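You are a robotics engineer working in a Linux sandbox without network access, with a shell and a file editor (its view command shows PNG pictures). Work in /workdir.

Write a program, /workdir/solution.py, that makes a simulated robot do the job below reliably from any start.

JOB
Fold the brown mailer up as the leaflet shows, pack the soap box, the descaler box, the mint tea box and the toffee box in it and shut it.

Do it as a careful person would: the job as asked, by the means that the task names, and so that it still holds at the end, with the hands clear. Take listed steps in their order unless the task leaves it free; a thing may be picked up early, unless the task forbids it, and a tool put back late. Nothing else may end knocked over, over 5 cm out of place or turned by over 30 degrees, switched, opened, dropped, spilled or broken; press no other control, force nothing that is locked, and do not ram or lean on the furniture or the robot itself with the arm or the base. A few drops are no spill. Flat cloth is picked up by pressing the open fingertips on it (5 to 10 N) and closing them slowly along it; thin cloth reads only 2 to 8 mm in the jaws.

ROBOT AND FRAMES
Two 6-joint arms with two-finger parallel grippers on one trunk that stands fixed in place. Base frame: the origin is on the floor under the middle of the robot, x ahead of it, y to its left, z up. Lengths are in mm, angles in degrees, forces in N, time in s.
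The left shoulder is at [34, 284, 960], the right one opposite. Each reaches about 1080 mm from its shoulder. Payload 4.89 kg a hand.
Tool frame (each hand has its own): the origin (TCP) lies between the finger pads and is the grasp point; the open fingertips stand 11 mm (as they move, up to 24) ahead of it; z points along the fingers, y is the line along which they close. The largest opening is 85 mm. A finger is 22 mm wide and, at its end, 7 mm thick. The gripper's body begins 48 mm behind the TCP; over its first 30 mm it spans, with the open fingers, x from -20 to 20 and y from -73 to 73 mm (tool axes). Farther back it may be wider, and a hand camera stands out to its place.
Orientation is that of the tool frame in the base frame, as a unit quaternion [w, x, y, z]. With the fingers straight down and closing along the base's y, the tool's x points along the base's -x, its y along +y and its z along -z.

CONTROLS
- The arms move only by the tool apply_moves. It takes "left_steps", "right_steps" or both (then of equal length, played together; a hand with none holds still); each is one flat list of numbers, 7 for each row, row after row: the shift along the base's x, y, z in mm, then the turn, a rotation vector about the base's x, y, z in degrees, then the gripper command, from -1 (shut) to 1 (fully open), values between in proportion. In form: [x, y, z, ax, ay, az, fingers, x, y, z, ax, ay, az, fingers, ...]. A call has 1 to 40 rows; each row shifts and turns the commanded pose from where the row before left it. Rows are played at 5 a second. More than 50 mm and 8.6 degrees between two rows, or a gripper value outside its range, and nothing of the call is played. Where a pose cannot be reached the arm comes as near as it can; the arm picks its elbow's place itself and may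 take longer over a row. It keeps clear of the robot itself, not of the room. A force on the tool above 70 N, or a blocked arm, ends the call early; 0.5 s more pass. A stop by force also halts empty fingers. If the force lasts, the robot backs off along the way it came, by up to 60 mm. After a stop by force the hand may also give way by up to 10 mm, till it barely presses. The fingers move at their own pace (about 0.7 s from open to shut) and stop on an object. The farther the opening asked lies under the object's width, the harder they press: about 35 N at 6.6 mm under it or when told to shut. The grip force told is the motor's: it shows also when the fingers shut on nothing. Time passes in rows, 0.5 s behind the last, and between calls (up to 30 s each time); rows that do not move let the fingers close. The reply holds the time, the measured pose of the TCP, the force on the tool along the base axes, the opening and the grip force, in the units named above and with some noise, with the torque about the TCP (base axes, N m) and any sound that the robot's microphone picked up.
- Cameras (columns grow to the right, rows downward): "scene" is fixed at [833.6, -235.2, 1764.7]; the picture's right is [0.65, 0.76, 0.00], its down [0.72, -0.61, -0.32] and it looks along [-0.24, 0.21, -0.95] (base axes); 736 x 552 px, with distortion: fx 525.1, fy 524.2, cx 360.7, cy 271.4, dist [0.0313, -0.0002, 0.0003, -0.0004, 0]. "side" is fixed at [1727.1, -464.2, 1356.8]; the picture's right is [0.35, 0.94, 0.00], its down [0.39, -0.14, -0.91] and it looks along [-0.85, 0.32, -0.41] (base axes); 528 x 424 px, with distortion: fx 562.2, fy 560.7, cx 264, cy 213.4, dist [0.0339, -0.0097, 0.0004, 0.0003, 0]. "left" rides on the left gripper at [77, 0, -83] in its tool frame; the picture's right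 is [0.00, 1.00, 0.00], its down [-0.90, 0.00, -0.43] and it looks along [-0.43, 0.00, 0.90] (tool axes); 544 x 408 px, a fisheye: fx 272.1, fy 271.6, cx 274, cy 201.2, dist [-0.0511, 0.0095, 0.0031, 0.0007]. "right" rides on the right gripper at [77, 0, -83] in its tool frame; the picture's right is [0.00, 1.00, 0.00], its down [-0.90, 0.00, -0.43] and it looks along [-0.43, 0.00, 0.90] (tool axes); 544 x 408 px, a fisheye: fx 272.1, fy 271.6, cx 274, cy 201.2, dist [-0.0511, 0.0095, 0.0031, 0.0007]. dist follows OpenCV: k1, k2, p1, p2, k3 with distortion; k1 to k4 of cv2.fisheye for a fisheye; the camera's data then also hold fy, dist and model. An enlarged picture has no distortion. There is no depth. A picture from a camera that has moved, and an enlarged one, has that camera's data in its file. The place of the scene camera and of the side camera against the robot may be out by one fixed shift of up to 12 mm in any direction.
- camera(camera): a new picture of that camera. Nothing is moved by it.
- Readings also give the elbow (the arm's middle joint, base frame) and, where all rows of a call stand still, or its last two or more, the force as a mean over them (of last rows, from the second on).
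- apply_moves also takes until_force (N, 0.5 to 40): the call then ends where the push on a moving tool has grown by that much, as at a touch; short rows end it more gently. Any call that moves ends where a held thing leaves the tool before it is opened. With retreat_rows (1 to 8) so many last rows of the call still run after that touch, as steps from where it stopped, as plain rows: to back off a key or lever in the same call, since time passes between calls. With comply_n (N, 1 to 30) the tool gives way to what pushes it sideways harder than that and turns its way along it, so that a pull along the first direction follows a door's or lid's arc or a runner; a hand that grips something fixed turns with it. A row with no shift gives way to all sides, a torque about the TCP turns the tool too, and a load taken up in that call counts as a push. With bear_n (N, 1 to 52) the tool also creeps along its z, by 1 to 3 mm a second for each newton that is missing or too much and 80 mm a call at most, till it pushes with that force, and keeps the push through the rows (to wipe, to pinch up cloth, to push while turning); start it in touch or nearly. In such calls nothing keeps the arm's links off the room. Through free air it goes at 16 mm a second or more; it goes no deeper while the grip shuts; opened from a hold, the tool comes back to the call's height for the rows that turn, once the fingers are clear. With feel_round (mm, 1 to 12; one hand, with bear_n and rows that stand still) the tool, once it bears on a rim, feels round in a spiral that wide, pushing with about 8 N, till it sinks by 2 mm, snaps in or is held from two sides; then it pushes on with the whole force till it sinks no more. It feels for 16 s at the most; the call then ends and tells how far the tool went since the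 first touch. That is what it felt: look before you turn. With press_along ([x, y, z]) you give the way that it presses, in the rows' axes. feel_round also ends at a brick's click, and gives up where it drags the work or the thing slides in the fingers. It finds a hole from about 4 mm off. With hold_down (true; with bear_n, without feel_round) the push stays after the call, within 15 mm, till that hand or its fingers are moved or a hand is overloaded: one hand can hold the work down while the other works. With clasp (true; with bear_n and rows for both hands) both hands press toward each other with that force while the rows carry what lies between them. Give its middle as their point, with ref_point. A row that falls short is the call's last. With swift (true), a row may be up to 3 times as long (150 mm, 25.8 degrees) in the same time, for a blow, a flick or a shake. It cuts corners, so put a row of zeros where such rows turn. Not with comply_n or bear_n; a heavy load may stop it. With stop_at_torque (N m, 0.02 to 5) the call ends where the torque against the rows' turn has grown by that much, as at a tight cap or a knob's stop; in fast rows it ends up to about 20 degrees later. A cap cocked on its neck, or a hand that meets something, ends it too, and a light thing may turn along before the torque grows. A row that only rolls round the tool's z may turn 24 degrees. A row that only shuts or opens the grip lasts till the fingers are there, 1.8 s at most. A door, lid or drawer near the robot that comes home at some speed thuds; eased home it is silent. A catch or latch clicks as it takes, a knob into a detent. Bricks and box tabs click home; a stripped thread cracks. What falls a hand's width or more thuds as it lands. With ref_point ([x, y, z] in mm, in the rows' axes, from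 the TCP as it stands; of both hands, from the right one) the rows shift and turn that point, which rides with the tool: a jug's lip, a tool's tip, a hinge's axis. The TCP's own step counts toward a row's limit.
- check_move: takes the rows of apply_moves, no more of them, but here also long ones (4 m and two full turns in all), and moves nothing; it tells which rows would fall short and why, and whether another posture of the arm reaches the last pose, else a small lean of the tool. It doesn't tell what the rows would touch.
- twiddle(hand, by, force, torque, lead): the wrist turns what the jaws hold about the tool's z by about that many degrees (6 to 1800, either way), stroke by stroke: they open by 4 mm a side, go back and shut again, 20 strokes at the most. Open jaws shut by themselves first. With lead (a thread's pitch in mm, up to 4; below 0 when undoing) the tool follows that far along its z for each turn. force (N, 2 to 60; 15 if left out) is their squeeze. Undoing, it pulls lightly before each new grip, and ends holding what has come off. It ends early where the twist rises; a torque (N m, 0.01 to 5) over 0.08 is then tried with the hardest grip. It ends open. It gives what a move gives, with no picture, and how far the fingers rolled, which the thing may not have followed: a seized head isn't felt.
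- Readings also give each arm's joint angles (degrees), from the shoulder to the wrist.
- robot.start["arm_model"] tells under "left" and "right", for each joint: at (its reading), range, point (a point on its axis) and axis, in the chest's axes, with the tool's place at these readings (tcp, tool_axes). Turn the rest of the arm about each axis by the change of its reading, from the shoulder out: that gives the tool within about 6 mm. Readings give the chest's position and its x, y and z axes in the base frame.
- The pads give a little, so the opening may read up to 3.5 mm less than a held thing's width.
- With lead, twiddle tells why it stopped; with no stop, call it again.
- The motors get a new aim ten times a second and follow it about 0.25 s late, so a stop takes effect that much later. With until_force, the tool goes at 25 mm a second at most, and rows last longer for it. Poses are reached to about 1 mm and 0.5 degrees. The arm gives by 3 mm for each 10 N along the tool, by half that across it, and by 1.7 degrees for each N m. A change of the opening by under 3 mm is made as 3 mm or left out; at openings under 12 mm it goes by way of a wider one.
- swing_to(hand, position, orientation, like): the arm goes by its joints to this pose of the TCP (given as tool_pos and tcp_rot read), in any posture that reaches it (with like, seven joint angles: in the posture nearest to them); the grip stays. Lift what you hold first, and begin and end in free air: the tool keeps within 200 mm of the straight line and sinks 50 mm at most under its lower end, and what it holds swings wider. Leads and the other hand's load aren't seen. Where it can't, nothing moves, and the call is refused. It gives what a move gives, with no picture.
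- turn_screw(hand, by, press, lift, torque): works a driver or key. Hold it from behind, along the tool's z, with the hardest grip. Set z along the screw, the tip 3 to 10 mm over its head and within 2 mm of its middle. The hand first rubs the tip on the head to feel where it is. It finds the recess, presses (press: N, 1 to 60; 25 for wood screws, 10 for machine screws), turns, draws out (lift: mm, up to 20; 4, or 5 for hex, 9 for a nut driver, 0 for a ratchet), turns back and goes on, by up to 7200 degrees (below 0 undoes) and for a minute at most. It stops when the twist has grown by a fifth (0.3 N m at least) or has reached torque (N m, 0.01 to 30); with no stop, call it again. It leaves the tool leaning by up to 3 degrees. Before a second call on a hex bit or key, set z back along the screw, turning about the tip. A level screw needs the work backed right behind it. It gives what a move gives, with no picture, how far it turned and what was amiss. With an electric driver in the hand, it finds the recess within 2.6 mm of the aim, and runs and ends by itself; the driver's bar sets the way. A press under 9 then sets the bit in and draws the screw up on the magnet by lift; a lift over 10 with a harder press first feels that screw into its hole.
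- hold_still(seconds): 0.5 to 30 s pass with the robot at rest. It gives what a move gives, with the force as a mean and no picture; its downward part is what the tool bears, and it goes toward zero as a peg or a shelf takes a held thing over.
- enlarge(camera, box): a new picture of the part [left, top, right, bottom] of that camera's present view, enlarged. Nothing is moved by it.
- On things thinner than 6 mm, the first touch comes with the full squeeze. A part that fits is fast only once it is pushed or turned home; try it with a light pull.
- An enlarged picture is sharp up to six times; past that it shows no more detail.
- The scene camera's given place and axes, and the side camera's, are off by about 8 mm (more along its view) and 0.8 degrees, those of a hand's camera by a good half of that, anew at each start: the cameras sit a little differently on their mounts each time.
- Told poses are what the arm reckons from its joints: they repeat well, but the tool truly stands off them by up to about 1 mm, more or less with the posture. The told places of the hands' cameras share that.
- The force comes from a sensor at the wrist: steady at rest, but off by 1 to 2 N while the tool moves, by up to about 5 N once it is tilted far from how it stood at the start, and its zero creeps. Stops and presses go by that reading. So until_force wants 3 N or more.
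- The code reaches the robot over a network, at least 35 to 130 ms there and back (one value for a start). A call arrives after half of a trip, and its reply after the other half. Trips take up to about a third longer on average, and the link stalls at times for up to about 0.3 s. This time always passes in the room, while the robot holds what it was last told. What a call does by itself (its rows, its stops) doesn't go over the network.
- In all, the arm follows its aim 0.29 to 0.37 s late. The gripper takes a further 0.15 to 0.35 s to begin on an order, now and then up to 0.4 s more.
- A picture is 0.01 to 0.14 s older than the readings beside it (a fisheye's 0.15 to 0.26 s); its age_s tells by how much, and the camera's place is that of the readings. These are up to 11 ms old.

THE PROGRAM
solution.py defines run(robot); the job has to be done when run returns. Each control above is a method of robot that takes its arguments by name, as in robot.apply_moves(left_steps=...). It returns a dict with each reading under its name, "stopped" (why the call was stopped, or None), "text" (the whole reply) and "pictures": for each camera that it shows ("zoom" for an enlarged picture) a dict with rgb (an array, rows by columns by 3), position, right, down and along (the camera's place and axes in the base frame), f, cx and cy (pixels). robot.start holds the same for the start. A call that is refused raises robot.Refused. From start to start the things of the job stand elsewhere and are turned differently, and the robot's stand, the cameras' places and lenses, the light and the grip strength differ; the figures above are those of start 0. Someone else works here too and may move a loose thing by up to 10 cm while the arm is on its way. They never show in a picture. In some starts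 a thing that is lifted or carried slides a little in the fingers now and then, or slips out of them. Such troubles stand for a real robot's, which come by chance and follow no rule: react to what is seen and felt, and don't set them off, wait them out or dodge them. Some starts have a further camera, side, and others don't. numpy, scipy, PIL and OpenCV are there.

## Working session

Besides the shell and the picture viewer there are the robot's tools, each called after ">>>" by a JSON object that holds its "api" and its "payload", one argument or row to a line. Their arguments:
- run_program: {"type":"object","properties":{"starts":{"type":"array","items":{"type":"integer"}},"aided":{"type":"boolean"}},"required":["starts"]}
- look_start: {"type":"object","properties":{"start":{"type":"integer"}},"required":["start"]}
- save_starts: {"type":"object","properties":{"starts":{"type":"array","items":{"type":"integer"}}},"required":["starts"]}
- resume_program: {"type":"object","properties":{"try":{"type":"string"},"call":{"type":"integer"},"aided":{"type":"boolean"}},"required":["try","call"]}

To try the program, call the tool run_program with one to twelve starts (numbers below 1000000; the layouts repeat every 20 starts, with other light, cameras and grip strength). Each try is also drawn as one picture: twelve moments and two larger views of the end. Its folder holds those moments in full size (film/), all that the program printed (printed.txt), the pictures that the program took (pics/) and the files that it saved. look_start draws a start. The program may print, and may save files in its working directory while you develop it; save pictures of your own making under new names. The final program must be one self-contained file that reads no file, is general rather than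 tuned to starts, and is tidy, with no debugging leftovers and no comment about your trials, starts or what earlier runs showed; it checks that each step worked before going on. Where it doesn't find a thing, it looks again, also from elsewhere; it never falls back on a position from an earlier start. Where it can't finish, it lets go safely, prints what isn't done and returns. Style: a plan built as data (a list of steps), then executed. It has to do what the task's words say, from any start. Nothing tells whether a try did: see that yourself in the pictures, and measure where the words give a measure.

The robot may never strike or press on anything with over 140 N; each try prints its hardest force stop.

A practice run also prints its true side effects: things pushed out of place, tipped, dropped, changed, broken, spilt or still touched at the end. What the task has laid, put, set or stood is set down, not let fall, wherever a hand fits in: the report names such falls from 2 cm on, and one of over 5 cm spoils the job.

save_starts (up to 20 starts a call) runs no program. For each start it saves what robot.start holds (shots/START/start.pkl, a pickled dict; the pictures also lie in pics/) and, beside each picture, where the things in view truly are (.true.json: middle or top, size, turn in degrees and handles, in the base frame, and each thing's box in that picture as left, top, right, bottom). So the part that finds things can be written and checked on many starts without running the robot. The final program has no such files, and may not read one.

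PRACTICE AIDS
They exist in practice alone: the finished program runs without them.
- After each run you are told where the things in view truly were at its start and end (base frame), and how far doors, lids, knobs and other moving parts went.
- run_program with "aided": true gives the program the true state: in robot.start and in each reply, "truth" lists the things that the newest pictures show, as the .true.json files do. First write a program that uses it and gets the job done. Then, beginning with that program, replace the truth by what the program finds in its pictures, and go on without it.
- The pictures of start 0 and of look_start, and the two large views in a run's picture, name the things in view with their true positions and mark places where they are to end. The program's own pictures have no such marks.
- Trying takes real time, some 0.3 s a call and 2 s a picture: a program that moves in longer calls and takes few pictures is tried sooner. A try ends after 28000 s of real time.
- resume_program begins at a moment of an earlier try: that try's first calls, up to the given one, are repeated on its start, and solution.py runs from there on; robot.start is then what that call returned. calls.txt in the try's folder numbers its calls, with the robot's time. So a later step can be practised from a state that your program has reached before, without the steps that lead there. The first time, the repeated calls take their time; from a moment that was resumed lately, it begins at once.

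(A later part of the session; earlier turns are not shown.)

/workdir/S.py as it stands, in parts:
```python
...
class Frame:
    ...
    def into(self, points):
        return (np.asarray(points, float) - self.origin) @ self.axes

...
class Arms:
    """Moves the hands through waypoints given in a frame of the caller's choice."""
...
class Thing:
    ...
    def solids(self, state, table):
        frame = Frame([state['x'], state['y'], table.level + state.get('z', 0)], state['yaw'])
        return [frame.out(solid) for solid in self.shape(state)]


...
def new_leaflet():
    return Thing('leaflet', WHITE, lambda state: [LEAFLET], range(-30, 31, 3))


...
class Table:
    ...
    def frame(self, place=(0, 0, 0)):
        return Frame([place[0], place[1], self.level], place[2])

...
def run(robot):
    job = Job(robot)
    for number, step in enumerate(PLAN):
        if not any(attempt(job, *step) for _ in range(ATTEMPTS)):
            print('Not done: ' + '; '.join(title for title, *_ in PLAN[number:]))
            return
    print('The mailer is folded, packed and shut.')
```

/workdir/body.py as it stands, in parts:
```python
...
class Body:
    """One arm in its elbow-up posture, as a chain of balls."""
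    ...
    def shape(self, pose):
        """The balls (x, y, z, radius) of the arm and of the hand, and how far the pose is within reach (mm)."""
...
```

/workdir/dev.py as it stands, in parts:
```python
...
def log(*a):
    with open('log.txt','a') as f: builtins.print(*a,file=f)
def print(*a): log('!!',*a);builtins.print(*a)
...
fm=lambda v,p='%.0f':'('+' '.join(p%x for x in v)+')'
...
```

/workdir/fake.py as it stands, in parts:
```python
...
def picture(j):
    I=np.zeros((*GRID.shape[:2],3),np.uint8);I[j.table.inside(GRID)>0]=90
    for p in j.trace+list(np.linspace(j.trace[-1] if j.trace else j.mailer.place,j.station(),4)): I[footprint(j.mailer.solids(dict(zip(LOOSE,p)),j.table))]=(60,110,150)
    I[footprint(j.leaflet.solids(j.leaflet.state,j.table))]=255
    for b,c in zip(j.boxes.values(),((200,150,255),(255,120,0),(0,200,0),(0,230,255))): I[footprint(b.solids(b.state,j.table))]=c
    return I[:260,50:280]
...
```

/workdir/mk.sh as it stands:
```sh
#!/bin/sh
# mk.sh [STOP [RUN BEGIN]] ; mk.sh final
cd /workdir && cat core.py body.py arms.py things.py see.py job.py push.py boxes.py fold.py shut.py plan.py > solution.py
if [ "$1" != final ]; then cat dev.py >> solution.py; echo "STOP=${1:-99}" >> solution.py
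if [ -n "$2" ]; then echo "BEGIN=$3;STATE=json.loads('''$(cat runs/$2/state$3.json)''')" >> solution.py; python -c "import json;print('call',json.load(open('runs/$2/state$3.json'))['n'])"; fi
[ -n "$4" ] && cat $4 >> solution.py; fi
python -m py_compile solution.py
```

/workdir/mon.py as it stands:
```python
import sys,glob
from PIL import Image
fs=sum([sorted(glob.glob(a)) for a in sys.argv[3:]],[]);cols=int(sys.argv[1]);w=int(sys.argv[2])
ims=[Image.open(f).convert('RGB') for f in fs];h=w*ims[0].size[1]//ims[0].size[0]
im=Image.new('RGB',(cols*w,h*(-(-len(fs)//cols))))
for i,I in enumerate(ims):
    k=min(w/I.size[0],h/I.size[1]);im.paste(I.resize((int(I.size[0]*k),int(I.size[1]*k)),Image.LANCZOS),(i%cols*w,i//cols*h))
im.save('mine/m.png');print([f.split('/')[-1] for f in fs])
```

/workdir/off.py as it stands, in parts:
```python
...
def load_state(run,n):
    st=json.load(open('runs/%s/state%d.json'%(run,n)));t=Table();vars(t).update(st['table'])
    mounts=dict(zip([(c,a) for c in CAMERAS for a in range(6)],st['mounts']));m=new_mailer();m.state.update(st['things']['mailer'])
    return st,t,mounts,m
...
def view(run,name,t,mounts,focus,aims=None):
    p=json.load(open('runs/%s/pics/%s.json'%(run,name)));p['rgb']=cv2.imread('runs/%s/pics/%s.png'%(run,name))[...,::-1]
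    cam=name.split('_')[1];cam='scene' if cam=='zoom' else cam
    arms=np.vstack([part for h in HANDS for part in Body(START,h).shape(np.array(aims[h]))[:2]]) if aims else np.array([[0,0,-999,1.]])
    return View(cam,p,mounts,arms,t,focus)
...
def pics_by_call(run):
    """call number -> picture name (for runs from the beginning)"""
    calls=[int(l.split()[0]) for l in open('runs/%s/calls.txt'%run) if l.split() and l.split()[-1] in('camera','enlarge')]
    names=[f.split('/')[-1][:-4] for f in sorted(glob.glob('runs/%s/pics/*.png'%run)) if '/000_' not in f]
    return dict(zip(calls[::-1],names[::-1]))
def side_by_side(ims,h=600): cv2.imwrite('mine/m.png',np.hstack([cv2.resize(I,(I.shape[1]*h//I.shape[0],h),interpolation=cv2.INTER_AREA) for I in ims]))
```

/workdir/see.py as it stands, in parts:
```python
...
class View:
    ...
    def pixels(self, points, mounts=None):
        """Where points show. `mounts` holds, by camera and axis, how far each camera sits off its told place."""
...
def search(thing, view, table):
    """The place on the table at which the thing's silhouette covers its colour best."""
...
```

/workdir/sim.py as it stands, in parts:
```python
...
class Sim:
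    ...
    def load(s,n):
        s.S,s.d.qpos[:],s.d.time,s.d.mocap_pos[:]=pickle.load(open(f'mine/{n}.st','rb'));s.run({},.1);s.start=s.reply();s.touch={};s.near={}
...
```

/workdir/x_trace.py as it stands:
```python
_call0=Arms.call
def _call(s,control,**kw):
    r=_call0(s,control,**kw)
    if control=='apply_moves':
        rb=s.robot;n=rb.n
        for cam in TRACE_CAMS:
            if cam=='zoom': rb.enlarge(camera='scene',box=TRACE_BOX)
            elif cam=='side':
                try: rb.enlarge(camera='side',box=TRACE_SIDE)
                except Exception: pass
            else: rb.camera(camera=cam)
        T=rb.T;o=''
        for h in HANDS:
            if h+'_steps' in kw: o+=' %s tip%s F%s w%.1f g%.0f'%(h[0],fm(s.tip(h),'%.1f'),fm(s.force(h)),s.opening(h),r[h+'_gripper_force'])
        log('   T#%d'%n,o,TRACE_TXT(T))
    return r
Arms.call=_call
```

>>> {"api": "resume_program", "payload": {
  "try": "031_start30",
  "call": 470,
  "aided": true
}}

```text
start 30: the program ran to its end; ended at 949 s after 121 calls; force stops 0; side effects: none; picture: runs/034_start30/film.png
truly, at the start (base frame, mm): brown mailer middle [690.0, -101.0, 741.0], turned -8.0 degrees; soap box middle [282.0, -30.0, 749.0], turned 150.0 degrees; brown mailer inside top [691.0, -97.0, 743.0], turned -8.0 degrees; descaler box middle [472.0, 104.0, 748.0], turned -76.0 degrees; mint tea box middle [867.0, 147.0, 749.0], turned -116.0 degrees; toffee box middle [1005.0, 90.0, 748.0], turned 75.0 degrees; brown mailer front wall middle [678.0, -190.0, 741.0], turned to 0.0 degrees (shut 90.0, open 0.0); leaflet middle [571.0, 332.0, 873.0], turned 1.0 degrees; brown mailer right front ear middle [798.0, -205.0, 741.0], turned to -0.0 degrees (shut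 90.0, open 0.0); brown mailer left front ear middle [558.0, -172.0, 741.0], turned to -0.0 degrees (shut 90.0, open 0.0); brown mailer right outer wall middle [818.0, -119.0, 741.0], turned to -0.0 degrees (shut 90.0, open 0.0); brown mailer right wall top middle [852.0, -124.0, 741.0], turned to 0.0 degrees (shut 90.0, open 0.0); brown mailer left outer wall middle [562.0, -83.0, 741.0], turned to -0.0 degrees (shut 90.0, open 0.0); brown mailer right inner wall middle [884.0, -128.0, 741.0], turned to 0.0 degrees (shut 90.0, open 0.0); brown mailer left wall top middle [529.0, -78.0, 741.0], turned to 0.0 degrees (shut 90.0, open 0.0); brown mailer back wall middle [703.0, -12.0, 741.0], turned to -0.0 degrees (shut 90.0, open 0.0)
truly, at the end (base frame, mm): brown mailer middle [576.0, -177.0, 741.0], turned -84.0 degrees; soap box middle [603.0, -127.0, 752.0], turned 95.0 degrees; brown mailer inside top [580.0, -176.0, 743.0], turned -84.0 degrees; descaler box middle [610.0, -216.0, 751.0], turned 95.0 degrees; mint tea box middle [548.0, -134.0, 752.0], turned 96.0 degrees; toffee box middle [557.0, -223.0, 751.0], turned 96.0 degrees; leaflet middle [571.0, 332.0, 873.0], turned 1.0 degrees; brown mailer right lid wing middle [584.0, -262.0, 823.0], turned to 92.6 degrees (shut 90.0, open 0.0); brown mailer tuck flap middle [524.0, -182.0, 865.0], turned to 66.2 degrees (shut 90.0, open 0.0); brown mailer right wall top middle [586.0, -272.0, 803.0], turned to 88.9 degrees (shut 90.0, open 0.0)
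truly, parts that move: brown mailer front wall turns from 90 (shut) to 0 (open) degrees: 0 at the start, 0 to 143.1 on the way, 90.7 at the end; brown mailer right front ear turns from 90 (shut) to 0 (open) degrees: -0 at the start, -18.9 to 162.9 on the way, 89.5 at the end; brown mailer left front ear turns from 90 (shut) to 0 (open) degrees: -0 at the start, -18.9 to 158.9 on the way, 90 at the end; brown mailer right outer wall turns from 90 (shut) to 0 (open) degrees: -0 at the start, -2 to 90.4 on the way, 89.6 at the end; brown mailer right wall top turns from 90 (shut) to 0 (open) degrees: 0 at the start, 0 to 99.6 on the way, 88.9 at the end; brown mailer left outer wall turns from 90 (shut) to 0 (open) degrees: -0 at the start, -0.4 to 90.4 on the way, 90.4 at the end; brown mailer right inner wall turns from 90 (shut) to 0 (open) degrees: 0 at the start, 0 to 109.3 on the way, 90.4 at the end; brown mailer left wall top turns from 90 (shut) to 0 (open) degrees: 0 at the start, -0.9 to 93.9 on the way, 91.7 at the end
Trying to shut the lid: the mailer is not to be seen as expected
Not done: shut the lid
```

```bash
cd /workdir && R=$(ls -d runs/* | tail -1); echo $R; cut -c1-170 $R/log.txt | grep -v STOP
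```

```text
runs/034_start30
23 shut the lid  #472 t855
   T#473  l tip(-62.0 -56.6 33.8) F(0 0 -0) w23.9 g0 lid -13.9 tf None fw 89.8 bw 90.4 w 94.3 None m(593 -136 741)
   T#476  l tip(-210.1 -30.4 130.5) F(0 -0 -0) w0.0 g22 lid -13.9 tf 65.0 fw 89.8 bw 90.4 w 94.3 92.9 m(593 -136 741)
   T#479  l tip(-209.9 -29.5 129.5) F(0 -0 -0) w0.0 g22 r tip(209.9 -30.3 229.6) F(0 0 0) w0.0 g22 lid -13.9 tf 65.0 fw 89.8 bw 90.4 w 94.3 92.9 m(593 -136 741)
   #485 mailer slr 481/495 (591 -137 -90) err(-2.0 -1.2 -0.5) rlw=98/92
   T#486  l tip(-101.9 -61.9 75.6) F(0 0 -0) w0.0 g21 lid -13.9 tf 65.0 fw 89.8 bw 90.4 w 94.3 92.9 m(593 -136 741)
   T#489  l tip(-102.0 -30.5 74.7) F(-0 0 -1) w0.0 g22 lid -13.9 tf 65.0 fw 89.8 bw 90.4 w 94.3 92.9 m(593 -136 741)
   T#492  l tip(-101.8 -29.8 63.4) F(0 -0 1) w0.0 g22 lid -13.9 tf 65.0 fw 89.8 bw 90.4 w 94.3 92.9 m(593 -136 741)
   #494 feel l 63.4 open 0.0
   T#495  l tip(-101.6 -30.1 62.8) F(-0 -1 14) w0.0 g17 lid -13.9 tf 65.0 fw 89.9 bw 90.4 w 94.3 92.9 m(593 -136 741)
   #501 mailer slr 484/539 (590 -137 -89) err(-2.8 -1.3 -0.4) rlw=98/92
   T#502  r tip(14.5 65.5 138.6) F(1 0 -0) w85.1 g0 lid -13.9 tf 65.0 fw 89.9 bw 90.4 w 94.3 92.9 m(593 -136 741)
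   T#505  r tip(15.2 -66.6 121.3) F(1 2 1) w85.1 g0 lid 53.8 tf 65.0 fw 89.9 bw 90.4 w 94.3 92.9 m(593 -136 741)
   T#508  r tip(15.6 -39.5 126.4) F(1 0 2) w58.9 g1 lid 53.4 tf 64.9 fw 89.9 bw 90.4 w 94.3 92.9 m(592 -136 741)
   T#511  r tip(15.1 -17.7 96.8) F(2 -3 4) w57.8 g3 lid 55.6 tf 103.4 fw 89.9 bw 90.4 w 94.3 92.8 m(593 -136 741)
   T#514  r tip(14.9 -21.3 88.4) F(3 2 16) w58.9 g6 lid 62.0 tf 101.4 fw 88.4 bw 90.4 w 94.3 92.8 m(593 -136 741)
   T#517  r tip(14.9 -21.0 84.6) F(4 8 36) w65.4 g22 lid 61.7 tf 99.9 fw 86.6 bw 90.4 w 94.3 92.8 m(593 -136 741)
   T#520  r tip(16.3 -34.2 86.9) F(3 -2 6) w60.0 g3 lid 61.4 tf 101.2 fw 88.6 bw 90.4 w 94.3 92.8 m(582 -138 741)
   T#523  r tip(16.5 -34.7 87.7) F(1 -3 6) w59.7 g4 lid 61.5 tf 101.8 fw 89.1 bw 90.4 w 94.3 92.8 m(582 -138 741)
   T#526  r tip(16.8 -35.5 88.2) F(2 -1 5) w59.3 g4 lid 61.4 tf 100.7 fw 88.6 bw 90.4 w 94.3 92.8 m(582 -138 741)
   T#529  r tip(16.9 -35.5 84.8) F(10 16 43) w66.5 g22 lid 62.0 tf 96.3 fw 84.8 bw 90.4 w 94.3 92.8 m(582 -138 741)
   T#532  r tip(17.0 -47.0 88.0) F(2 -5 11) w60.4 g6 lid 61.5 tf 101.4 fw 89.0 bw 90.4 w 94.3 92.8 m(572 -138 741)
   T#535  r tip(16.9 -47.3 88.3) F(3 -4 10) w60.4 g6 lid 61.6 tf 101.0 fw 88.7 bw 90.4 w 94.3 92.8 m(572 -138 741)
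   T#538  r tip(17.1 -47.2 88.3) F(2 -4 10) w60.4 g6 lid 61.6 tf 100.8 fw 88.7 bw 90.4 w 94.3 92.8 m(572 -138 741)
   T#541  r tip(16.9 -47.4 88.3) F(2 -3 10) w60.4 g6 lid 61.6 tf 100.6 fw 88.7 bw 90.4 w 94.3 92.8 m(572 -138 741)
   T#544  r tip(16.8 -47.3 84.8) F(12 19 45) w67.3 g24 lid 62.1 tf 96.2 fw 84.7 bw 90.4 w 94.3 92.8 m(572 -138 741)
   T#547  r tip(17.1 -51.5 88.5) F(3 -4 8) w60.0 g6 lid 61.6 tf 100.4 fw 88.6 bw 90.4 w 94.3 92.8 m(569 -139 741)
   T#550  r tip(17.0 -51.8 88.9) F(2 -3 9) w60.0 g5 lid 61.6 tf 99.7 fw 88.3 bw 90.4 w 94.3 92.8 m(569 -139 741)
   T#553  r tip(17.2 -52.2 89.0) F(2 -3 10) w60.0 g5 lid 61.6 tf 99.4 fw 88.2 bw 90.4 w 94.3 92.8 m(569 -139 741)
   T#556  r tip(17.1 -52.6 85.1) F(13 19 46) w67.6 g24 lid 62.3 tf 94.2 fw 84.8 bw 90.4 w 94.3 92.8 m(569 -139 741)
   T#559  r tip(15.2 -65.8 61.6) F(1 -3 10) w63.1 g9 lid 84.1 tf 70.4 fw 91.3 bw 90.4 w 94.2 92.8 m(564 -139 741)
   T#562  r tip(15.1 -66.3 71.2) F(1 -1 1) w58.5 g0 lid 81.6 tf 65.9 fw 91.2 bw 90.4 w 94.2 92.8 m(564 -139 741)
   T#565  r tip(15.3 -66.4 75.4) F(1 -1 2) w58.1 g0 lid 78.7 tf 65.9 fw 91.2 bw 90.4 w 94.2 92.8 m(564 -139 741)
   T#568  r tip(15.5 -66.3 81.1) F(1 -0 1) w57.8 g0 lid 74.8 tf 65.8 fw 91.1 bw 90.4 w 94.2 92.7 m(564 -139 741)
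   T#571  l tip(-210.0 -30.6 122.6) F(0 0 -0) w0.0 g22 r tip(210.9 -29.3 134.6) F(0 1 1) w0.0 g20 lid 49.1 tf 66.2 fw 91.1 bw 90.4 w 94.0 92.6 m(576 -177 741)
   T#574  r tip(149.5 130.0 70.1) F(1 2 0) w0.0 g19 lid 49.1 tf 66.2 fw 91.1 bw 90.4 w 94.0 92.6 m(576 -177 741)
   #579 mailer sr 257/509 (575 -168 -84) err(-1.2 9.0 -0.2) lid=62/49 tf=95/66
   #579 mailer sr 306/529 (576 -177 95) err(-0.4 -0.4 -0.6) lid=82/49 tf=91/66
   #579 mailer sr 129/644 (535 -165 -175) err(-40.7 12.0 89.2) lid=78/49 tf=91/66
!! Trying to shut the lid: the mailer is not to be seen as expected
   T#580  l tip(557.6 81.1 171.4) F(0 -0 -1) w0.0 g22 lid 49.1 tf 66.2 fw 91.1 bw 90.4 w 94.0 92.6 m(576 -177 741)
   T#583  l tip(360.2 560.2 327.4) F(-0 -0 0) w84.7 g0 lid 49.1 tf 66.2 fw 90.7 bw 90.4 w 94.0 92.6 m(576 -177 741)
   T#586  r tip(744.2 -309.6 107.7) F(1 -1 -0) w0.0 g20 lid 49.1 tf 66.2 fw 90.7 bw 90.4 w 94.0 92.6 m(576 -177 741)
   T#589  r tip(350.3 -519.7 327.5) F(1 -1 1) w85.1 g0 lid 49.1 tf 66.2 fw 90.7 bw 90.4 w 94.0 92.6 m(576 -177 741)
!! Not done: shut the lid
END #591 t949
```

```bash
cd /workdir && python - <<'EOF'
from off import *
P=pics_by_call('034_start30')
print([(c,P[c]) for c in (506,509,512,515,518,513,516,519)])
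import subprocess
subprocess.run(['python','mon.py','3','520']+['runs/034_start30/pics/%s.png'%P[c] for c in (509,512,515,510,513,516)])
EOF
```

```text
['561_zoom.png', '564_zoom.png', '567_zoom.png', '562_left.png', '565_left.png', '568_left.png']
[(506, '558_zoom'), (509, '561_zoom'), (512, '564_zoom'), (515, '567_zoom'), (518, '570_zoom'), (513, '565_left'), (516, '568_left'), (519, '571_left')]
```

View /workdir/mine/m.png

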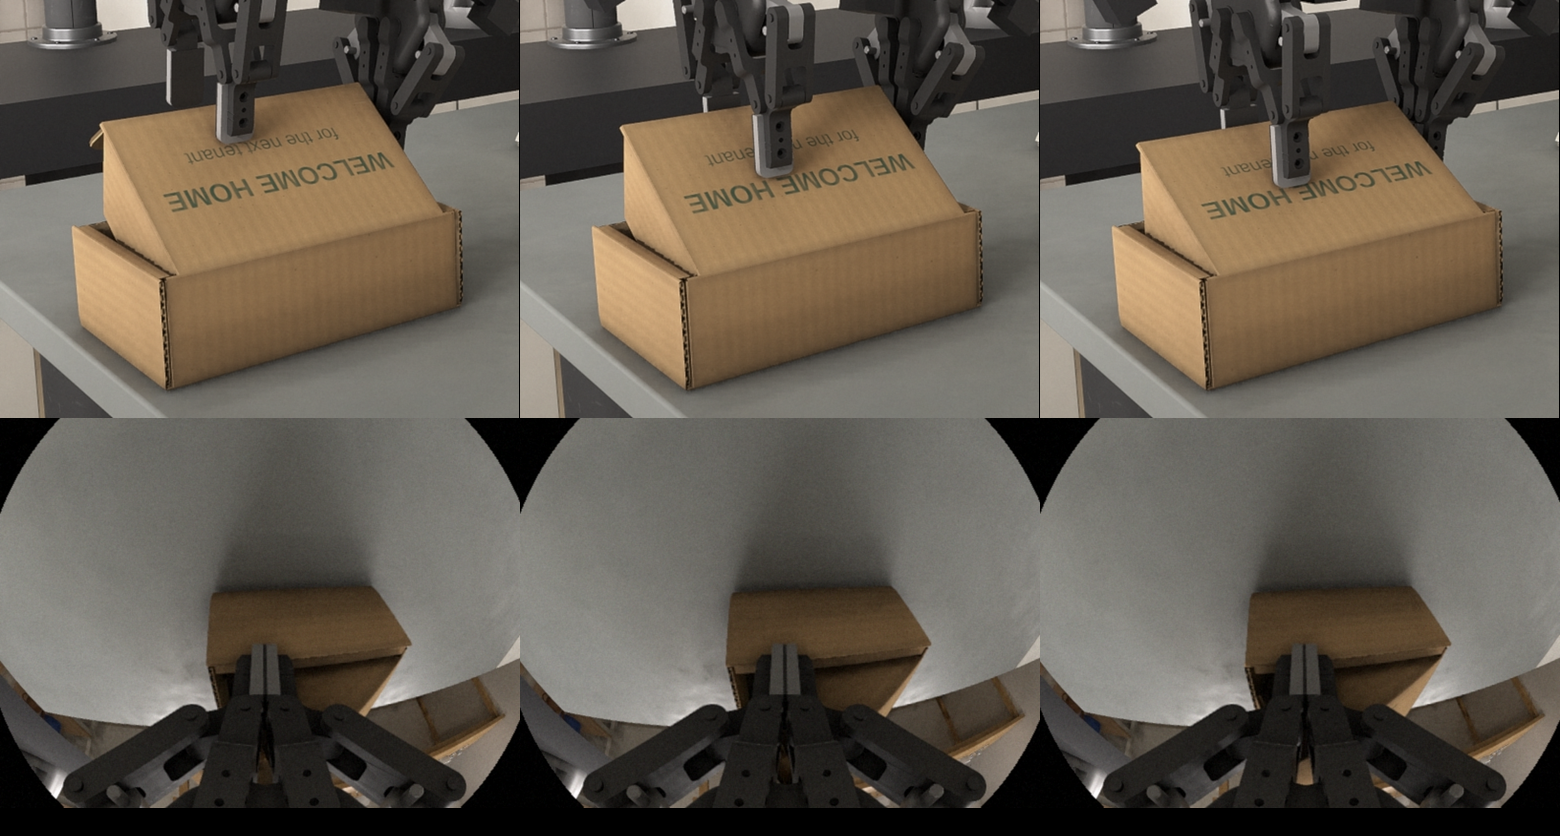

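```bash
cd /workdir && for r in 030_start0 030_start13 031_start27 031_start38; do echo $r; sed -n '/^22 /,$p' runs/$r/log.txt | cut -c1-130; done; python - <<'EOF'
import json,glob
from off import *
# holder-based correction vs truth
for r in ('031_start27','031_start38','031_start30'):
    L=open('runs/%s/log.txt'%r).read().split('\n');o=[]
    for n in range(10,24):
        st,t,mo,m=load_state(r,n)
        if not st['holder']: continue
        tip=t.frame(m.place).into(st['aim'][st['holder']][:3])
        e=[re.search(r'#(\d+) mailer.*err\((.*?)\)',l) for l in L];e=[x for x in e if x and int(x[1])<=st['n']][-1]
        e=np.array(e[2].split(),float)
        o.append('%d:%.1f>%.1f'%(n,e[0],e[0]+tip[1]+59))
    print(r,*o)
EOF
```

```text
030_start0
22 bend the tuck flap  #419 t783
   #428 mailer slr 439/476 (595 -133 -89) err(0.3 -0.5 -0.0) bw=80/89 lid=13/-1
   #436 mailer slr 385/503 (594 -133 -89) err(-1.2 -1.3 -0.4) lid=-21/-15 tf=73/66
   es tf best -21 true 66.8 0000000000000000000000000000000000000
23 shut the lid  #436 t817
   #443 mailer slr 444/455 (594 -134 -89) err(-0.7 -1.7 -0.4) lid=-21/-15
   #446 STOP stopped in row 6 (left hand): the force on the tool changed by as much as was asked; the commanded pose now li
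   #446 feel l 63.2 open 0.0
   #451 mailer slr 495/507 (594 -133 -89) err(-0.6 -1.3 -0.5)
   #456 STOP stopped in row 8 (right hand): the held thing left the tool; the commanded pose is now the measured one
   #459 STOP stopped in row 3 (right hand): the held thing left the tool; the commanded pose is now the measured one
   #469 mailer slr 415/432 (595 -134 -90) err(0.1 -0.7 0.5) bw=99/90
24 draw the hands back  #469 t874
!! The mailer is folded, packed and shut.
END #470 t880
030_start13
22 bend the tuck flap  #418 t747
   #427 mailer slr 423/474 (591 -134 -90) err(-2.5 -0.3 0.4) bw=80/89 lid=11/-1
   #435 mailer slr 561/572 (591 -135 -89) err(-2.0 -1.1 0.7)
   es tf best -21 true 64.2 0000000000000000000000000000000000000
23 shut the lid  #435 t780
   #442 mailer slr 566/572 (592 -135 -89) err(-1.2 -2.5 0.5) rlw=102/93
   #445 STOP stopped in row 6 (left hand): the force on the tool changed by as much as was asked; the commanded pose now li
   #445 feel l 64.1 open 0.0
   #450 mailer slr 598/615 (592 -135 -89) err(-1.4 -1.3 0.5) rlw=104/93
   #456 STOP stopped in row 4 (right hand): the held thing left the tool; the commanded pose is now the measured one
   #466 mailer slr 393/406 (592 -136 -90) err(-0.1 -1.7 -0.2) lid=82/90 rlw=104/93
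!! Trying to shut the lid: the lid has sprung open
23 shut the lid  #470 t845
   #475 mailer slr 563/571 (591 -136 -90) err(-1.2 -2.0 -0.2) lid=74/90 rlw=104/93 tf=96/89
   #478 STOP stopped in row 6 (left hand): the force on the tool changed by as much as was asked; the commanded pose now li
   #478 feel l 64.1 open 0.0
   #483 mailer slr 595/614 (590 -135 -90) err(-1.6 -1.4 -0.2) lid=74/90 rlw=104/93 tf=96/89
   #498 mailer slr 393/408 (592 -136 -90) err(0.0 -1.8 -0.3) lid=82/90 rlw=104/93
!! Trying to shut the lid: the lid has sprung open
23 shut the lid  #502 t908
   #507 mailer slr 567/579 (591 -136 -90) err(-0.9 -2.3 -0.3) lid=74/90 rlw=104/93 tf=96/89
   #510 STOP stopped in row 6 (left hand): the force on the tool changed by as much as was asked; the commanded pose now li
   #510 feel l 63.8 open 0.0
   #515 mailer slr 601/611 (591 -136 -90) err(-1.0 -1.6 -0.3) lid=73/90 rlw=104/93 tf=96/89
   #529 mailer slr 372/384 (593 -136 -90) err(-0.4 -2.0 0.6) lid=82/90 rlw=104/93
!! Trying to shut the lid: the lid has sprung open
23 shut the lid  #533 t969
   #538 mailer slr 564/576 (591 -136 -90) err(-1.5 -2.4 0.6) lid=74/90 rlw=104/93 tf=95/89
   #541 STOP stopped in row 6 (left hand): the force on the tool changed by as much as was asked; the commanded pose now li
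   #541 feel l 63.6 open 0.0
   #546 mailer slr 602/620 (591 -136 -90) err(-1.6 -1.8 0.6) lid=73/90 rlw=104/93 tf=96/89
   #560 mailer slr 395/410 (593 -136 -91) err(-0.1 -1.1 0.4) lid=82/90 rlw=104/93
!! Trying to shut the lid: the lid has sprung open
!! Not done: shut the lid; draw the hands back
END #564 t1031
031_start27
22 bend the tuck flap  #483 t890
   #492 mailer slr 371/410 (593 -134 -90) err(-1.4 0.8 0.1) lid=58/-1 tf=-53/0
   #500 mailer slr 547/558 (592 -134 -90) err(-2.3 0.5 0.3)
   es tf 0.94/0.81 true 64.9
23 shut the lid  #500 t923
   #507 mailer slr 526/533 (593 -135 -90) err(-1.3 0.4 0.1) rlw=102/94
   #510 feel l 62.1 open 0.0
   #515 mailer slr 585/592 (592 -135 -90) err(-1.7 0.5 0.2) rlw=107/94
   #529 mailer sr 749/752 (592 -135 -90) err(-0.9 -0.2 0.6)
24 draw the hands back  #529 t980
!! The mailer is folded, packed and shut.
END #530 t985
031_start38
22 bend the tuck flap  #433 t812
   #442 mailer slr 273/359 (593 -92 -90) err(-2.2 -0.7 0.2) rlw=101/93 llw=101/94
   #450 mailer slr 392/493 (593 -92 -91) err(-1.1 -0.9 0.3) rlw=102/93
   es tf 0.96/0.07 true 64.3
23 shut the lid  #450 t847
   #457 mailer slr 513/566 (594 -92 -91) err(-0.2 -1.5 0.2) rlw=105/93
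   #460 feel l 63.6 open 0.0
   #465 mailer slr 471/560 (593 -92 -91) err(-0.6 -1.4 0.3) rlw=109/93
   #470 STOP stopped in row 8 (right hand): the held thing left the tool; the commanded pose is now the measured one
   #480 mailer sr 751/763 (593 -93 -91) err(-1.2 -1.2 -0.3) llw=88/94
24 draw the hands back  #480 t905
!! The mailer is folded, packed and shut.
END #481 t910
031_start27 11:-1.4>0.2 12:-3.9>-1.2 13:-4.1>-1.2 14:-2.2>0.4 15:-0.5>-1.1 16:-1.5>-0.6 21:-0.6>0.2 22:-1.1>0.4 23:-2.3>-0.4
031_start38 11:-0.9>-0.5 12:-1.6>1.4 13:-1.7>0.6 14:-0.6>-0.6 15:-0.4>-0.2 16:-1.2>0.2 21:-0.4>-0.4 22:-1.0>0.2 23:-1.1>1.3
031_start30 11:-2.8>-0.6 12:-6.2>-2.2 13:-5.8>-1.7 14:-2.8>-0.5 15:-0.5>-0.9 16:-3.0>-0.2 21:-2.5>0.1 22:-1.5>-0.3 23:-3.0>-0.3
```

```bash
cd /workdir; sed -n '/^4 /,/^8 /p' runs/031_start38/log.txt | cut -c1-130; cat > x1.py <<'EOF'
TRACE_CAMS=['scene']
TRACE_TXT=lambda T:'leaflet %s %.1f'%(fm(T['leaflet']['centre'],'%.1f'),T['leaflet']['yaw'])
ATTEMPTS=1
_play0=Arms.play
def _play(s,paths,**o):
    if o or 'left' not in paths: return _play0(s,paths,**o)
    n=min(map(len,paths.values()))
    for i in range(0,n,4):
        _play0(s,{h:p[i:i+4] for h,p in paths.items()})
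        a,h,_=s.bodies['left'].shape(s.aim['left']);A=np.vstack([a,h]);G=np.linalg.norm(A[:,None,:3]-s.obstacles[:,:3],axis=2)-A[:,3:]-3;k=np.unravel_index(G.argmin(),G.shape)
        log('      gap %.0f ball %d'%(G.min(),k[0]),fm(A[k[0]]),fm(s.obstacles[k[1]]),fm(s.aim['left']),fm(s.reading['left_joint angles']))
    return True
Arms.play=_play
EOF
cat x_trace.py >> x1.py; ./mk.sh 7 031_start38 6 x1.py
```

```text
4 put the soap box ready  #26 t49
5 put the descaler box ready  #26 t49
   #29 descal r 61/61 (515 135 16) err(1.0 -1.1 -0.1)
   #34 feel r 1.0 open 40.0
   #39 descal r 62/62 (359 20 376) err(0.2 -1.4 0.0)
6 put the mint tea box ready  #39 t76
   #43 mint t l 64/64 (1024 154 130) err(-1.1 -1.4 0.5)
   #48 feel l 3.9 open 43.2
   #53 mint t l 50/58 (384 -148 141) err(-1.5 -2.6 -0.7)
7 put the toffee box ready  #53 t112
   #57 toffee r 60/60 (889 19 53) err(-1.5 -0.7 0.5)
   #62 feel r 1.8 open 40.0
   #67 toffee r 60/60 (319 241 54) err(-1.1 -0.2 0.5)
8 fold the front wall up  #67 t144
call 39
```

>>> {"api": "resume_program", "payload": {
  "try": "031_start38",
  "call": 39,
  "aided": true
}}

```text
start 38: the program ran to its end; ended at 128 s after 52 calls; force stops 0; side effects: none; picture: runs/035_start38/film.png
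truly, at the start (base frame, mm): brown mailer middle [655.0, -78.0, 741.0], turned -16.0 degrees; soap box middle [369.0, 144.0, 749.0], turned 40.0 degrees; brown mailer inside top [656.0, -74.0, 743.0], turned -16.0 degrees; descaler box middle [514.0, 136.0, 748.0], turned 16.0 degrees; mint tea box middle [1025.0, 155.0, 749.0], turned -50.0 degrees; toffee box middle [890.0, 20.0, 748.0], turned 53.0 degrees; leaflet middle [619.0, 365.0, 873.0], turned 6.0 degrees; brown mailer tuck flap middle [726.0, 174.0, 741.0], turned to -0.0 degrees (shut 90.0, open 0.0); brown mailer left lid wing middle [598.0, 123.0, 741.0], turned to 0.0 degrees (shut 90.0, open 0.0); brown mailer lid middle [703.0, 93.0, 741.0], turned to -0.0 degrees (shut 90.0, open 0.0); brown mailer front wall middle [631.0, -164.0, 741.0], turned to 0.0 degrees (shut 90.0, open 0.0); brown mailer right front ear middle [748.0, -195.0, 741.0], turned to -0.0 degrees (shut 90.0, open 0.0); brown mailer left back ear middle [562.0, 40.0, 741.0], turned to 0.0 degrees (shut 90.0, open 0.0); brown mailer right outer wall middle [780.0, -113.0, 741.0], turned to -0.0 degrees (shut 90.0, open 0.0); brown mailer left front ear middle [515.0, -130.0, 741.0], turned to -0.0 degrees (shut 90.0, open 0.0); brown mailer right wall top middle [812.0, -122.0, 741.0], turned to 0.0 degrees (shut 90.0, open 0.0)
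truly, at the end (base frame, mm): brown mailer middle [655.0, -78.0, 741.0], turned -16.0 degrees; soap box middle [369.0, 144.0, 749.0], turned 40.0 degrees; brown mailer inside top [656.0, -74.0, 743.0], turned -16.0 degrees; descaler box middle [359.0, 21.0, 748.0], turned 16.0 degrees; mint tea box middle [379.0, -139.0, 749.0], turned -37.0 degrees; toffee box middle [890.0, 20.0, 748.0], turned 53.0 degrees; brown mailer left inner wall middle [466.0, -25.0, 741.0], turned to 0.0 degrees (shut 90.0, open 0.0); brown mailer left wall top middle [498.0, -34.0, 741.0], turned to 0.0 degrees (shut 90.0, open 0.0); brown mailer left front ear middle [515.0, -130.0, 741.0], turned to -0.0 degrees (shut 90.0, open 0.0); brown mailer left outer wall middle [531.0, -43.0, 741.0], turned to -0.0 degrees (shut 90.0, open 0.0); brown mailer left back ear middle [562.0, 40.0, 741.0], turned to 0.0 degrees (shut 90.0, open 0.0); brown mailer front wall middle [631.0, -164.0, 741.0], turned to 0.0 degrees (shut 90.0, open 0.0); brown mailer left lid wing middle [598.0, 123.0, 741.0], turned to 0.0 degrees (shut 90.0, open 0.0); brown mailer back wall middle [679.0, 8.0, 741.0], turned to -0.0 degrees (shut 90.0, open 0.0); brown mailer lid middle [703.0, 93.0, 741.0], turned to -0.0 degrees (shut 90.0, open 0.0); brown mailer right front ear middle [748.0, -195.0, 741.0], turned to -0.0 degrees (shut 90.0, open 0.0)
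truly, parts that move: brown mailer tuck flap turns from 90 (shut) to 0 (open) degrees: -0 at the start, -0 to -0 on the way, -0 at the end; brown mailer left lid wing turns from 90 (shut) to 0 (open) degrees: 0 at the start, 0 to 0 on the way, 0 at the end; brown mailer lid turns from 90 (shut) to 0 (open) degrees: -0 at the start, -0 to -0 on the way, -0 at the end; brown mailer front wall turns from 90 (shut) to 0 (open) degrees: 0 at the start, 0 to 0 on the way, 0 at the end; brown mailer right front ear turns from 90 (shut) to 0 (open) degrees: -0 at the start, -0 to -0 on the way, -0 at the end; brown mailer left back ear turns from 90 (shut) to 0 (open) degrees: 0 at the start, 0 to 0 on the way, 0 at the end; brown mailer right outer wall turns from 90 (shut) to 0 (open) degrees: -0 at the start, -0 to -0 on the way, -0 at the end; brown mailer left front ear turns from 90 (shut) to 0 (open) degrees: -0 at the start, -0 to -0 on the way, -0 at the end
The mailer is folded, packed and shut.
```

```bash
cd /workdir && R=$(ls -d runs/* | tail -1); echo $R; cut -c1-170 $R/log.txt | grep -v STOP | head -70
```

```text
runs/035_start38
6 put the mint tea box ready  #41 t77
   T#42  r tip(348.8 -519.2 334.4) F(0 -0 -0) w82.8 g0 leaflet (619.0 365.0 873.0) 6.0
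   T#44  l tip(420.1 448.2 337.5) F(-0 0 -0) w85.1 g0 leaflet (619.0 365.0 873.0) 6.0
      gap 74 ball 49 (414 403 1087 13) (401 437 1004 3) (420 448 1077 172 0 -0 85) (-26 -21 0 115 94 90 -34)
   T#46  l tip(500.4 300.4 335.8) F(-0 0 -0) w85.1 g0 leaflet (619.0 365.0 873.0) 6.0
      gap 116 ball 53 (515 344 1085 13) (500 447 1004 3) (500 300 1075 162 -0 0 85) (-2 -7 0 105 98 90 -20)
   T#48  l tip(580.0 151.5 332.7) F(-0 -0 -0) w85.1 g0 leaflet (619.0 365.0 873.0) 6.0
      gap 245 ball 53 (602 191 1082 13) (586 396 922 3) (580 151 1072 151 -0 0 85) (14 11 0 87 98 90 -15)
   T#50  l tip(674.8 54.4 311.2) F(0 0 -1) w85.1 g0 leaflet (619.0 365.0 873.0) 6.0
      gap 301 ball 3 (86 264 1100 67) (401 437 1004 3) (675 54 1050 142 -1 1 84) (20 29 0 66 96 89 -18)
   T#52  l tip(814.0 111.9 232.6) F(-0 -0 1) w79.6 g0 leaflet (619.0 365.0 873.0) 6.0
      gap 218 ball 25 (711 302 1206 41) (699 468 1004 3) (814 112 970 143 -8 6 78) (11 41 0 60 110 86 -26)
   T#54  l tip(953.6 169.2 152.5) F(0 1 0) w73.6 g0 leaflet (619.0 365.0 873.0) 6.0
      gap 105 ball 25 (806 371 1108 41) (798 478 1004 3) (954 169 890 143 -15 11 72) (5 58 0 42 116 80 -31)
   T#56  l tip(989.6 184.2 95.2) F(0 0 1) w70.4 g0 leaflet (619.0 365.0 873.0) 6.0
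      gap 55 ball 25 (831 391 1047 41) (819 469 988 3) (990 184 834 143 -16 12 70) (3 66 0 36 119 79 -32)
   #59 mint t l 64/64 (1024 153 131) err(-1.1 -1.7 0.6)
   T#60  l tip(1005.6 171.0 39.3) F(-0 0 1) w70.4 g0 leaflet (619.0 367.0 873.0) 6.0
      gap 39 ball 25 (851 377 993 41) (822 445 955 3) (1006 171 779 143 -16 12 70) (4 74 0 28 119 79 -32)
   T#62  l tip(1014.2 164.8 10.2) F(1 1 0) w70.4 g0 leaflet (619.0 367.0 873.0) 6.0
      gap 28 ball 25 (860 373 963 41) (824 421 922 3) (1014 165 750 143 -16 12 70) (4 79 0 23 119 79 -31)
   T#64  l tip(1014.0 164.7 10.5) F(1 0 3) w43.2 g26 leaflet (619.0 367.0 873.0) 6.0
      gap 28 ball 25 (860 373 963 41) (824 421 922 3) (1016 163 743 143 -16 12 36) (4 79 0 23 119 79 -31)
   T#66  l tip(1016.2 162.8 39.2) F(-0 0 -0) w43.2 g26 leaflet (615.0 392.0 873.0) 5.0
      gap 39 ball 9 (470 362 1058 56) (460 443 1004 3) (1016 163 779 143 -16 12 36) (4 77 0 22 116 79 -31)
   T#68  l tip(908.6 113.7 39.2) F(0 0 0) w43.2 g26 leaflet (615.0 392.0 873.0) 5.0
      gap 69 ball 25 (763 329 997 41) (744 424 938 3) (909 114 779 143 -16 12 36) (8 59 0 59 136 80 -27)
   T#70  l tip(801.0 64.9 39.4) F(0 0 1) w43.2 g26 leaflet (615.0 392.0 873.0) 5.0
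      gap 95 ball 25 (671 286 996 41) (665 404 922 3) (801 65 779 143 -16 12 36) (14 49 0 80 147 82 -22)
   T#72  l tip(693.2 15.0 38.4) F(0 0 0) w43.2 g26 leaflet (615.0 392.0 873.0) 5.0
      gap 125 ball 25 (583 239 994 41) (568 370 888 3) (693 15 778 143 -16 12 36) (20 42 0 94 155 85 -16)
   T#74  l tip(585.3 -34.2 39.3) F(0 0 0) w43.2 g26 leaflet (615.0 392.0 873.0) 5.0
      gap 152 ball 25 (501 197 994 41) (490 349 872 3) (585 -34 779 142 -16 13 36) (28 36 0 106 162 86 -9)
   T#76  l tip(478.0 -82.7 39.9) F(1 0 0) w43.2 g26 leaflet (615.0 392.0 873.0) 5.0
      gap 186 ball 25 (424 146 994 41) (412 329 855 3) (478 -83 779 143 -16 12 36) (39 33 0 112 166 91 1)
   T#78  l tip(368.9 -132.6 38.7) F(0 0 0) w43.2 g26 leaflet (615.0 392.0 873.0) 5.0
      gap 238 ball 25 (350 89 993 41) (413 317 839 3) (369 -133 778 143 -16 12 36) (50 32 0 115 166 94 13)
   T#80  l tip(370.9 -131.7 16.4) F(0 0 0) w43.2 g26 leaflet (615.0 392.0 873.0) 5.0
      gap 226 ball 25 (352 89 972 41) (414 305 822 3) (371 -132 756 143 -16 12 36) (50 35 0 115 169 94 12)
   T#82  l tip(370.7 -131.9 4.4) F(0 0 2) w43.2 g26 leaflet (615.0 392.0 873.0) 5.0
   #83 feel l 4.4 open 43.2
   T#84  l tip(370.7 -131.9 4.4) F(0 1 0) w68.0 g0 leaflet (615.0 392.0 873.0) 5.0
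      gap 219 ball 25 (352 90 960 41) (416 293 806 3) (369 -131 750 143 -16 12 68) (50 36 0 115 170 94 12)
   T#86  l tip(360.7 -123.9 38.2) F(0 0 0) w68.0 g0 leaflet (615.0 392.0 873.0) 5.0
      gap 231 ball 25 (344 96 988 41) (413 317 839 3) (361 -124 778 143 -16 12 68) (50 32 0 116 168 94 13)
   T#88  l tip(344.2 -111.5 94.1) F(-0 0 0) w68.0 g0 leaflet (615.0 392.0 873.0) 5.0
      gap 256 ball 25 (329 108 1044 41) (411 341 872 3) (344 -112 834 143 -16 12 68) (51 23 0 118 161 94 13)
   #91 mint t l 54/62 (377 -141 142) err(-1.6 -2.2 -0.5)
!! The mailer is folded, packed and shut.
END #91 t128
```

```bash
cd /workdir && ls runs/035_start38/pics | head -9; ls runs/035_start38/film; python - <<'EOF'
from off import *
import os
P=pics_by_call('035_start38')
st,t,mo,m=load_state('031_start38',6);L=new_leaflet();L.state.update(st['things']['leaflet']);print(L.state)
print([x for x in json.load(open(glob.glob('shots/18/pics/*scene.true.json')[0])) if 'leaf' in str(x)])
def w(v):
    I=np.ascontiguousarray(v.picture['rgb'][...,::-1]).copy();c=L.solids(L.state,t)[0][[0,1,3,2]]
    cv2.polylines(I,[np.int32(v.pixels(c))],True,(0,255,0),1);return I
ims=[w(view('035_start38',P[c],t,mo,(600,0))) for c in (43,63)]
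side_by_side(ims,552)
EOF
```

```text
051_right.json
051_right.png
053_scene.json
053_scene.png
056_scene.json
056_scene.png
058_scene.json
058_scene.png
060_scene.json
00_0s.png
01_18s.png
02_47s.png
03_70s.png
04_86s.png
05_92s.png
06_97s.png
07_106s.png
08_111s.png
09_116s.png
10_123s.png
11_128s.png
{'x': 619.4070668618275, 'y': 363.05299529776966, 'yaw': 5.999683724242482}
[]
```

View /workdir/mine/m.png

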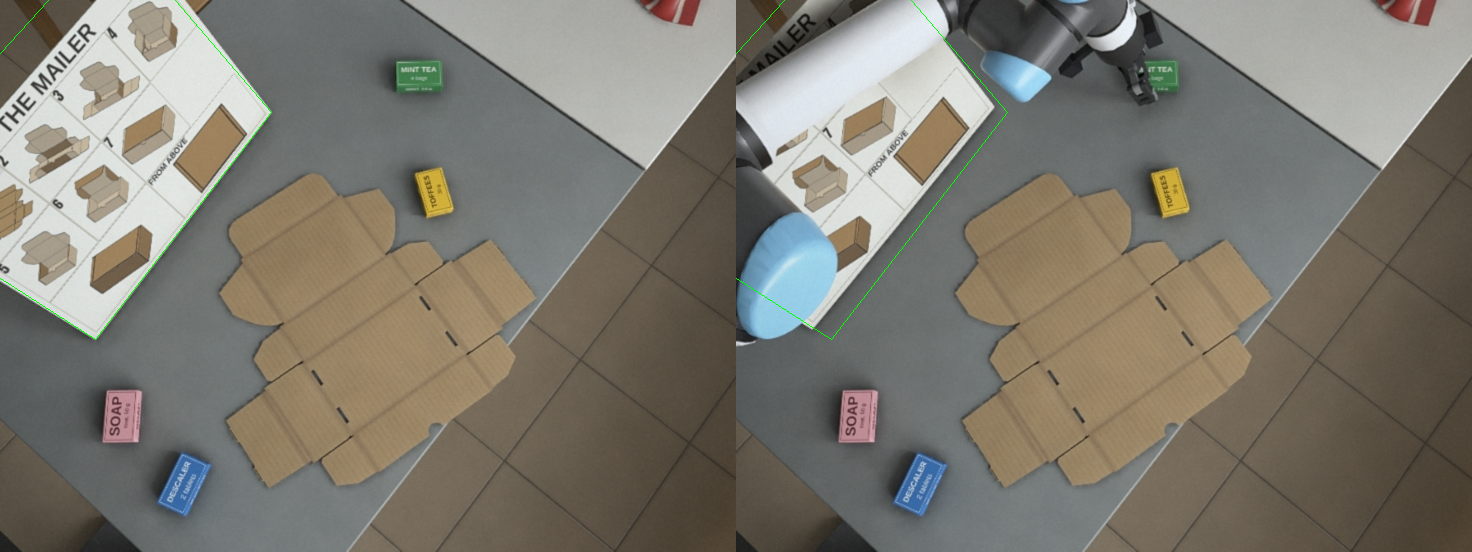

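```bash
cd /workdir && python - <<'EOF'
from off import *
import pickle
P=pics_by_call('035_start38')
st,t,mo,m=load_state('031_start38',6);L=new_leaflet();L.state.update(st['things']['leaflet'])
s=pickle.load(open('shots/18/start.pkl','rb'));print(s['arm_model']['left'],s['chest position'])
T=json.load(open(glob.glob('shots/18/**/*scene.true.json',recursive=True)[0]));print([x for x in (T if isinstance(T,list) else T['things']) if 'leaf' in str(x)])
v=view('035_start38',P[63],t,mo,(600,0));print(v.place,v.picture['f'])
I=cv2.copyMakeBorder(np.ascontiguousarray(v.picture['rgb'][...,::-1]),200,0,200,0,cv2.BORDER_CONSTANT)
a,h,r=Body(s,'left').shape(np.array([1014,165,750,143,-16,12,70.]))
for b,p in zip(np.vstack([a,h]),v.pixels(np.vstack([a,h])[:,:3])):
    cv2.circle(I,tuple(np.int32(p+200).tolist()),int(v.picture['f']*b[3]/((b[:3]-v.place)@v.axes[2])),(0,0,255),1)
cv2.polylines(I,[np.int32(v.pixels(L.solids(L.state,t)[0][[0,1,3,2]])+200)],True,(0,255,0),1)
cv2.imwrite('mine/m.png',I[:620,:760]);print(a[[9,13,18,24,25]].round())
EOF
```

```text
{'at': [6.25, 13.83, 0.0, 96.3, 110.04, 89.96, 6.3], 'range': [[-170.0, 170.0], [-95.0, 112.0], [0.0, 0.0], [2.0, 164.0], [-66.0, 273.0], [-170.0, 170.0], [-175.0, 175.0]], 'point': [[60.0, 420.0, 0.0], [45.0, 282.8, 0.0], [45.0, 282.8, 0.0], [160.2, 402.0, 412.7], [526.1, 361.9, 277.8], [512.3, 235.7, 277.8], [611.5, 224.8, 177.6]], 'axis': [[0.0, 0.0, -1.0], [0.1088, 0.9941, 0.0], [0.0, 0.0, 0.0], [0.1088, 0.9941, 0.0], [-0.1088, -0.9941, 0.0], [0.9941, -0.1088, -0.0016], [0.0016, 0.0005, 1.0]], 'slides': [False, False, False, False, False, False, False], 'tcp': [611.3, 224.7, 35.6], 'tool_axes': [[-1.0, -0.001, 0.0016], [-0.001, 1.0, -0.0005], [-0.0016, -0.0005, -1.0]]} [-0.1, -0.1, 960.1]
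[{'name': 'leaflet', 'centre': [619.0, 365.0, 873.0], 'size': [420.0, 193.0, 265.0], 'yaw': 6.0, 'tilt': 0, 'foot_top_z': [740.0, 1005.0], 'box': [184, -12, 459, 142]}]
[ 507.1 -155.4 1762.8] 742.8
[[ 473.  361. 1043.   56.]
 [ 475.  381. 1043.   40.]
 [ 649.  368. 1007.   40.]
 [ 858.  352.  963.   40.]
 [ 859.  372.  963.   41.]]
```

View /workdir/mine/m.png

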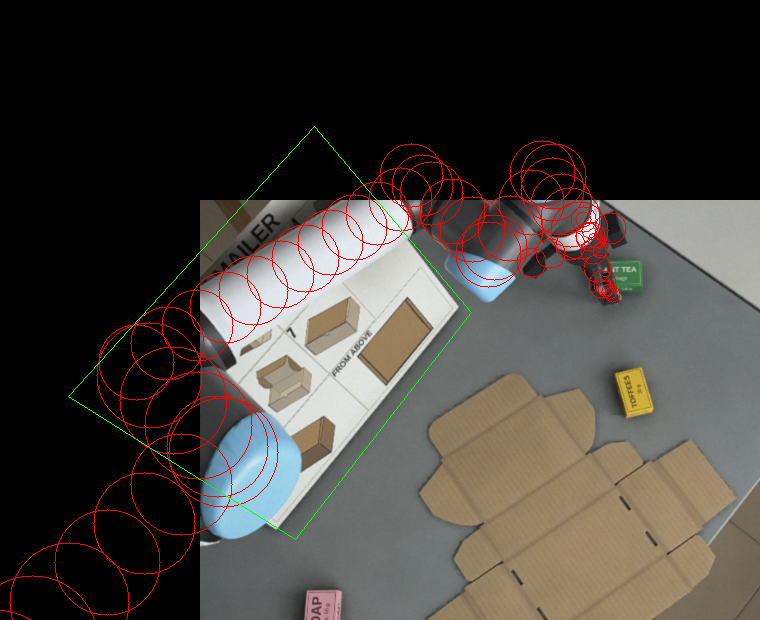

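```bash
cd /workdir && ls shots/*/pics/000_side.png | wc -l; python - <<'EOF'
import glob,json,cv2,numpy as np
ims=[]
for f in sorted(glob.glob('shots/*/pics/000_side.png')):
    T=json.load(open(f[:-4]+'.true.json'));T=T if isinstance(T,list) else T['things'];q=[x for x in T if x['name']=='leaflet']
    if q:
        b=np.array(q[0]['box']);I=cv2.imread(f);c=(b[:2]+b[2:])//2;r=int(max(b[2:]-b[:2])*.8)
        I=cv2.getRectSubPix(I,(2*r,2*r),tuple(map(float,c)));ims.append(cv2.resize(I,(300,300),interpolation=cv2.INTER_CUBIC))
cv2.imwrite('mine/m.png',np.vstack([np.hstack(ims[i:i+5]) for i in(0,5)]))
EOF
```

```text
40
```

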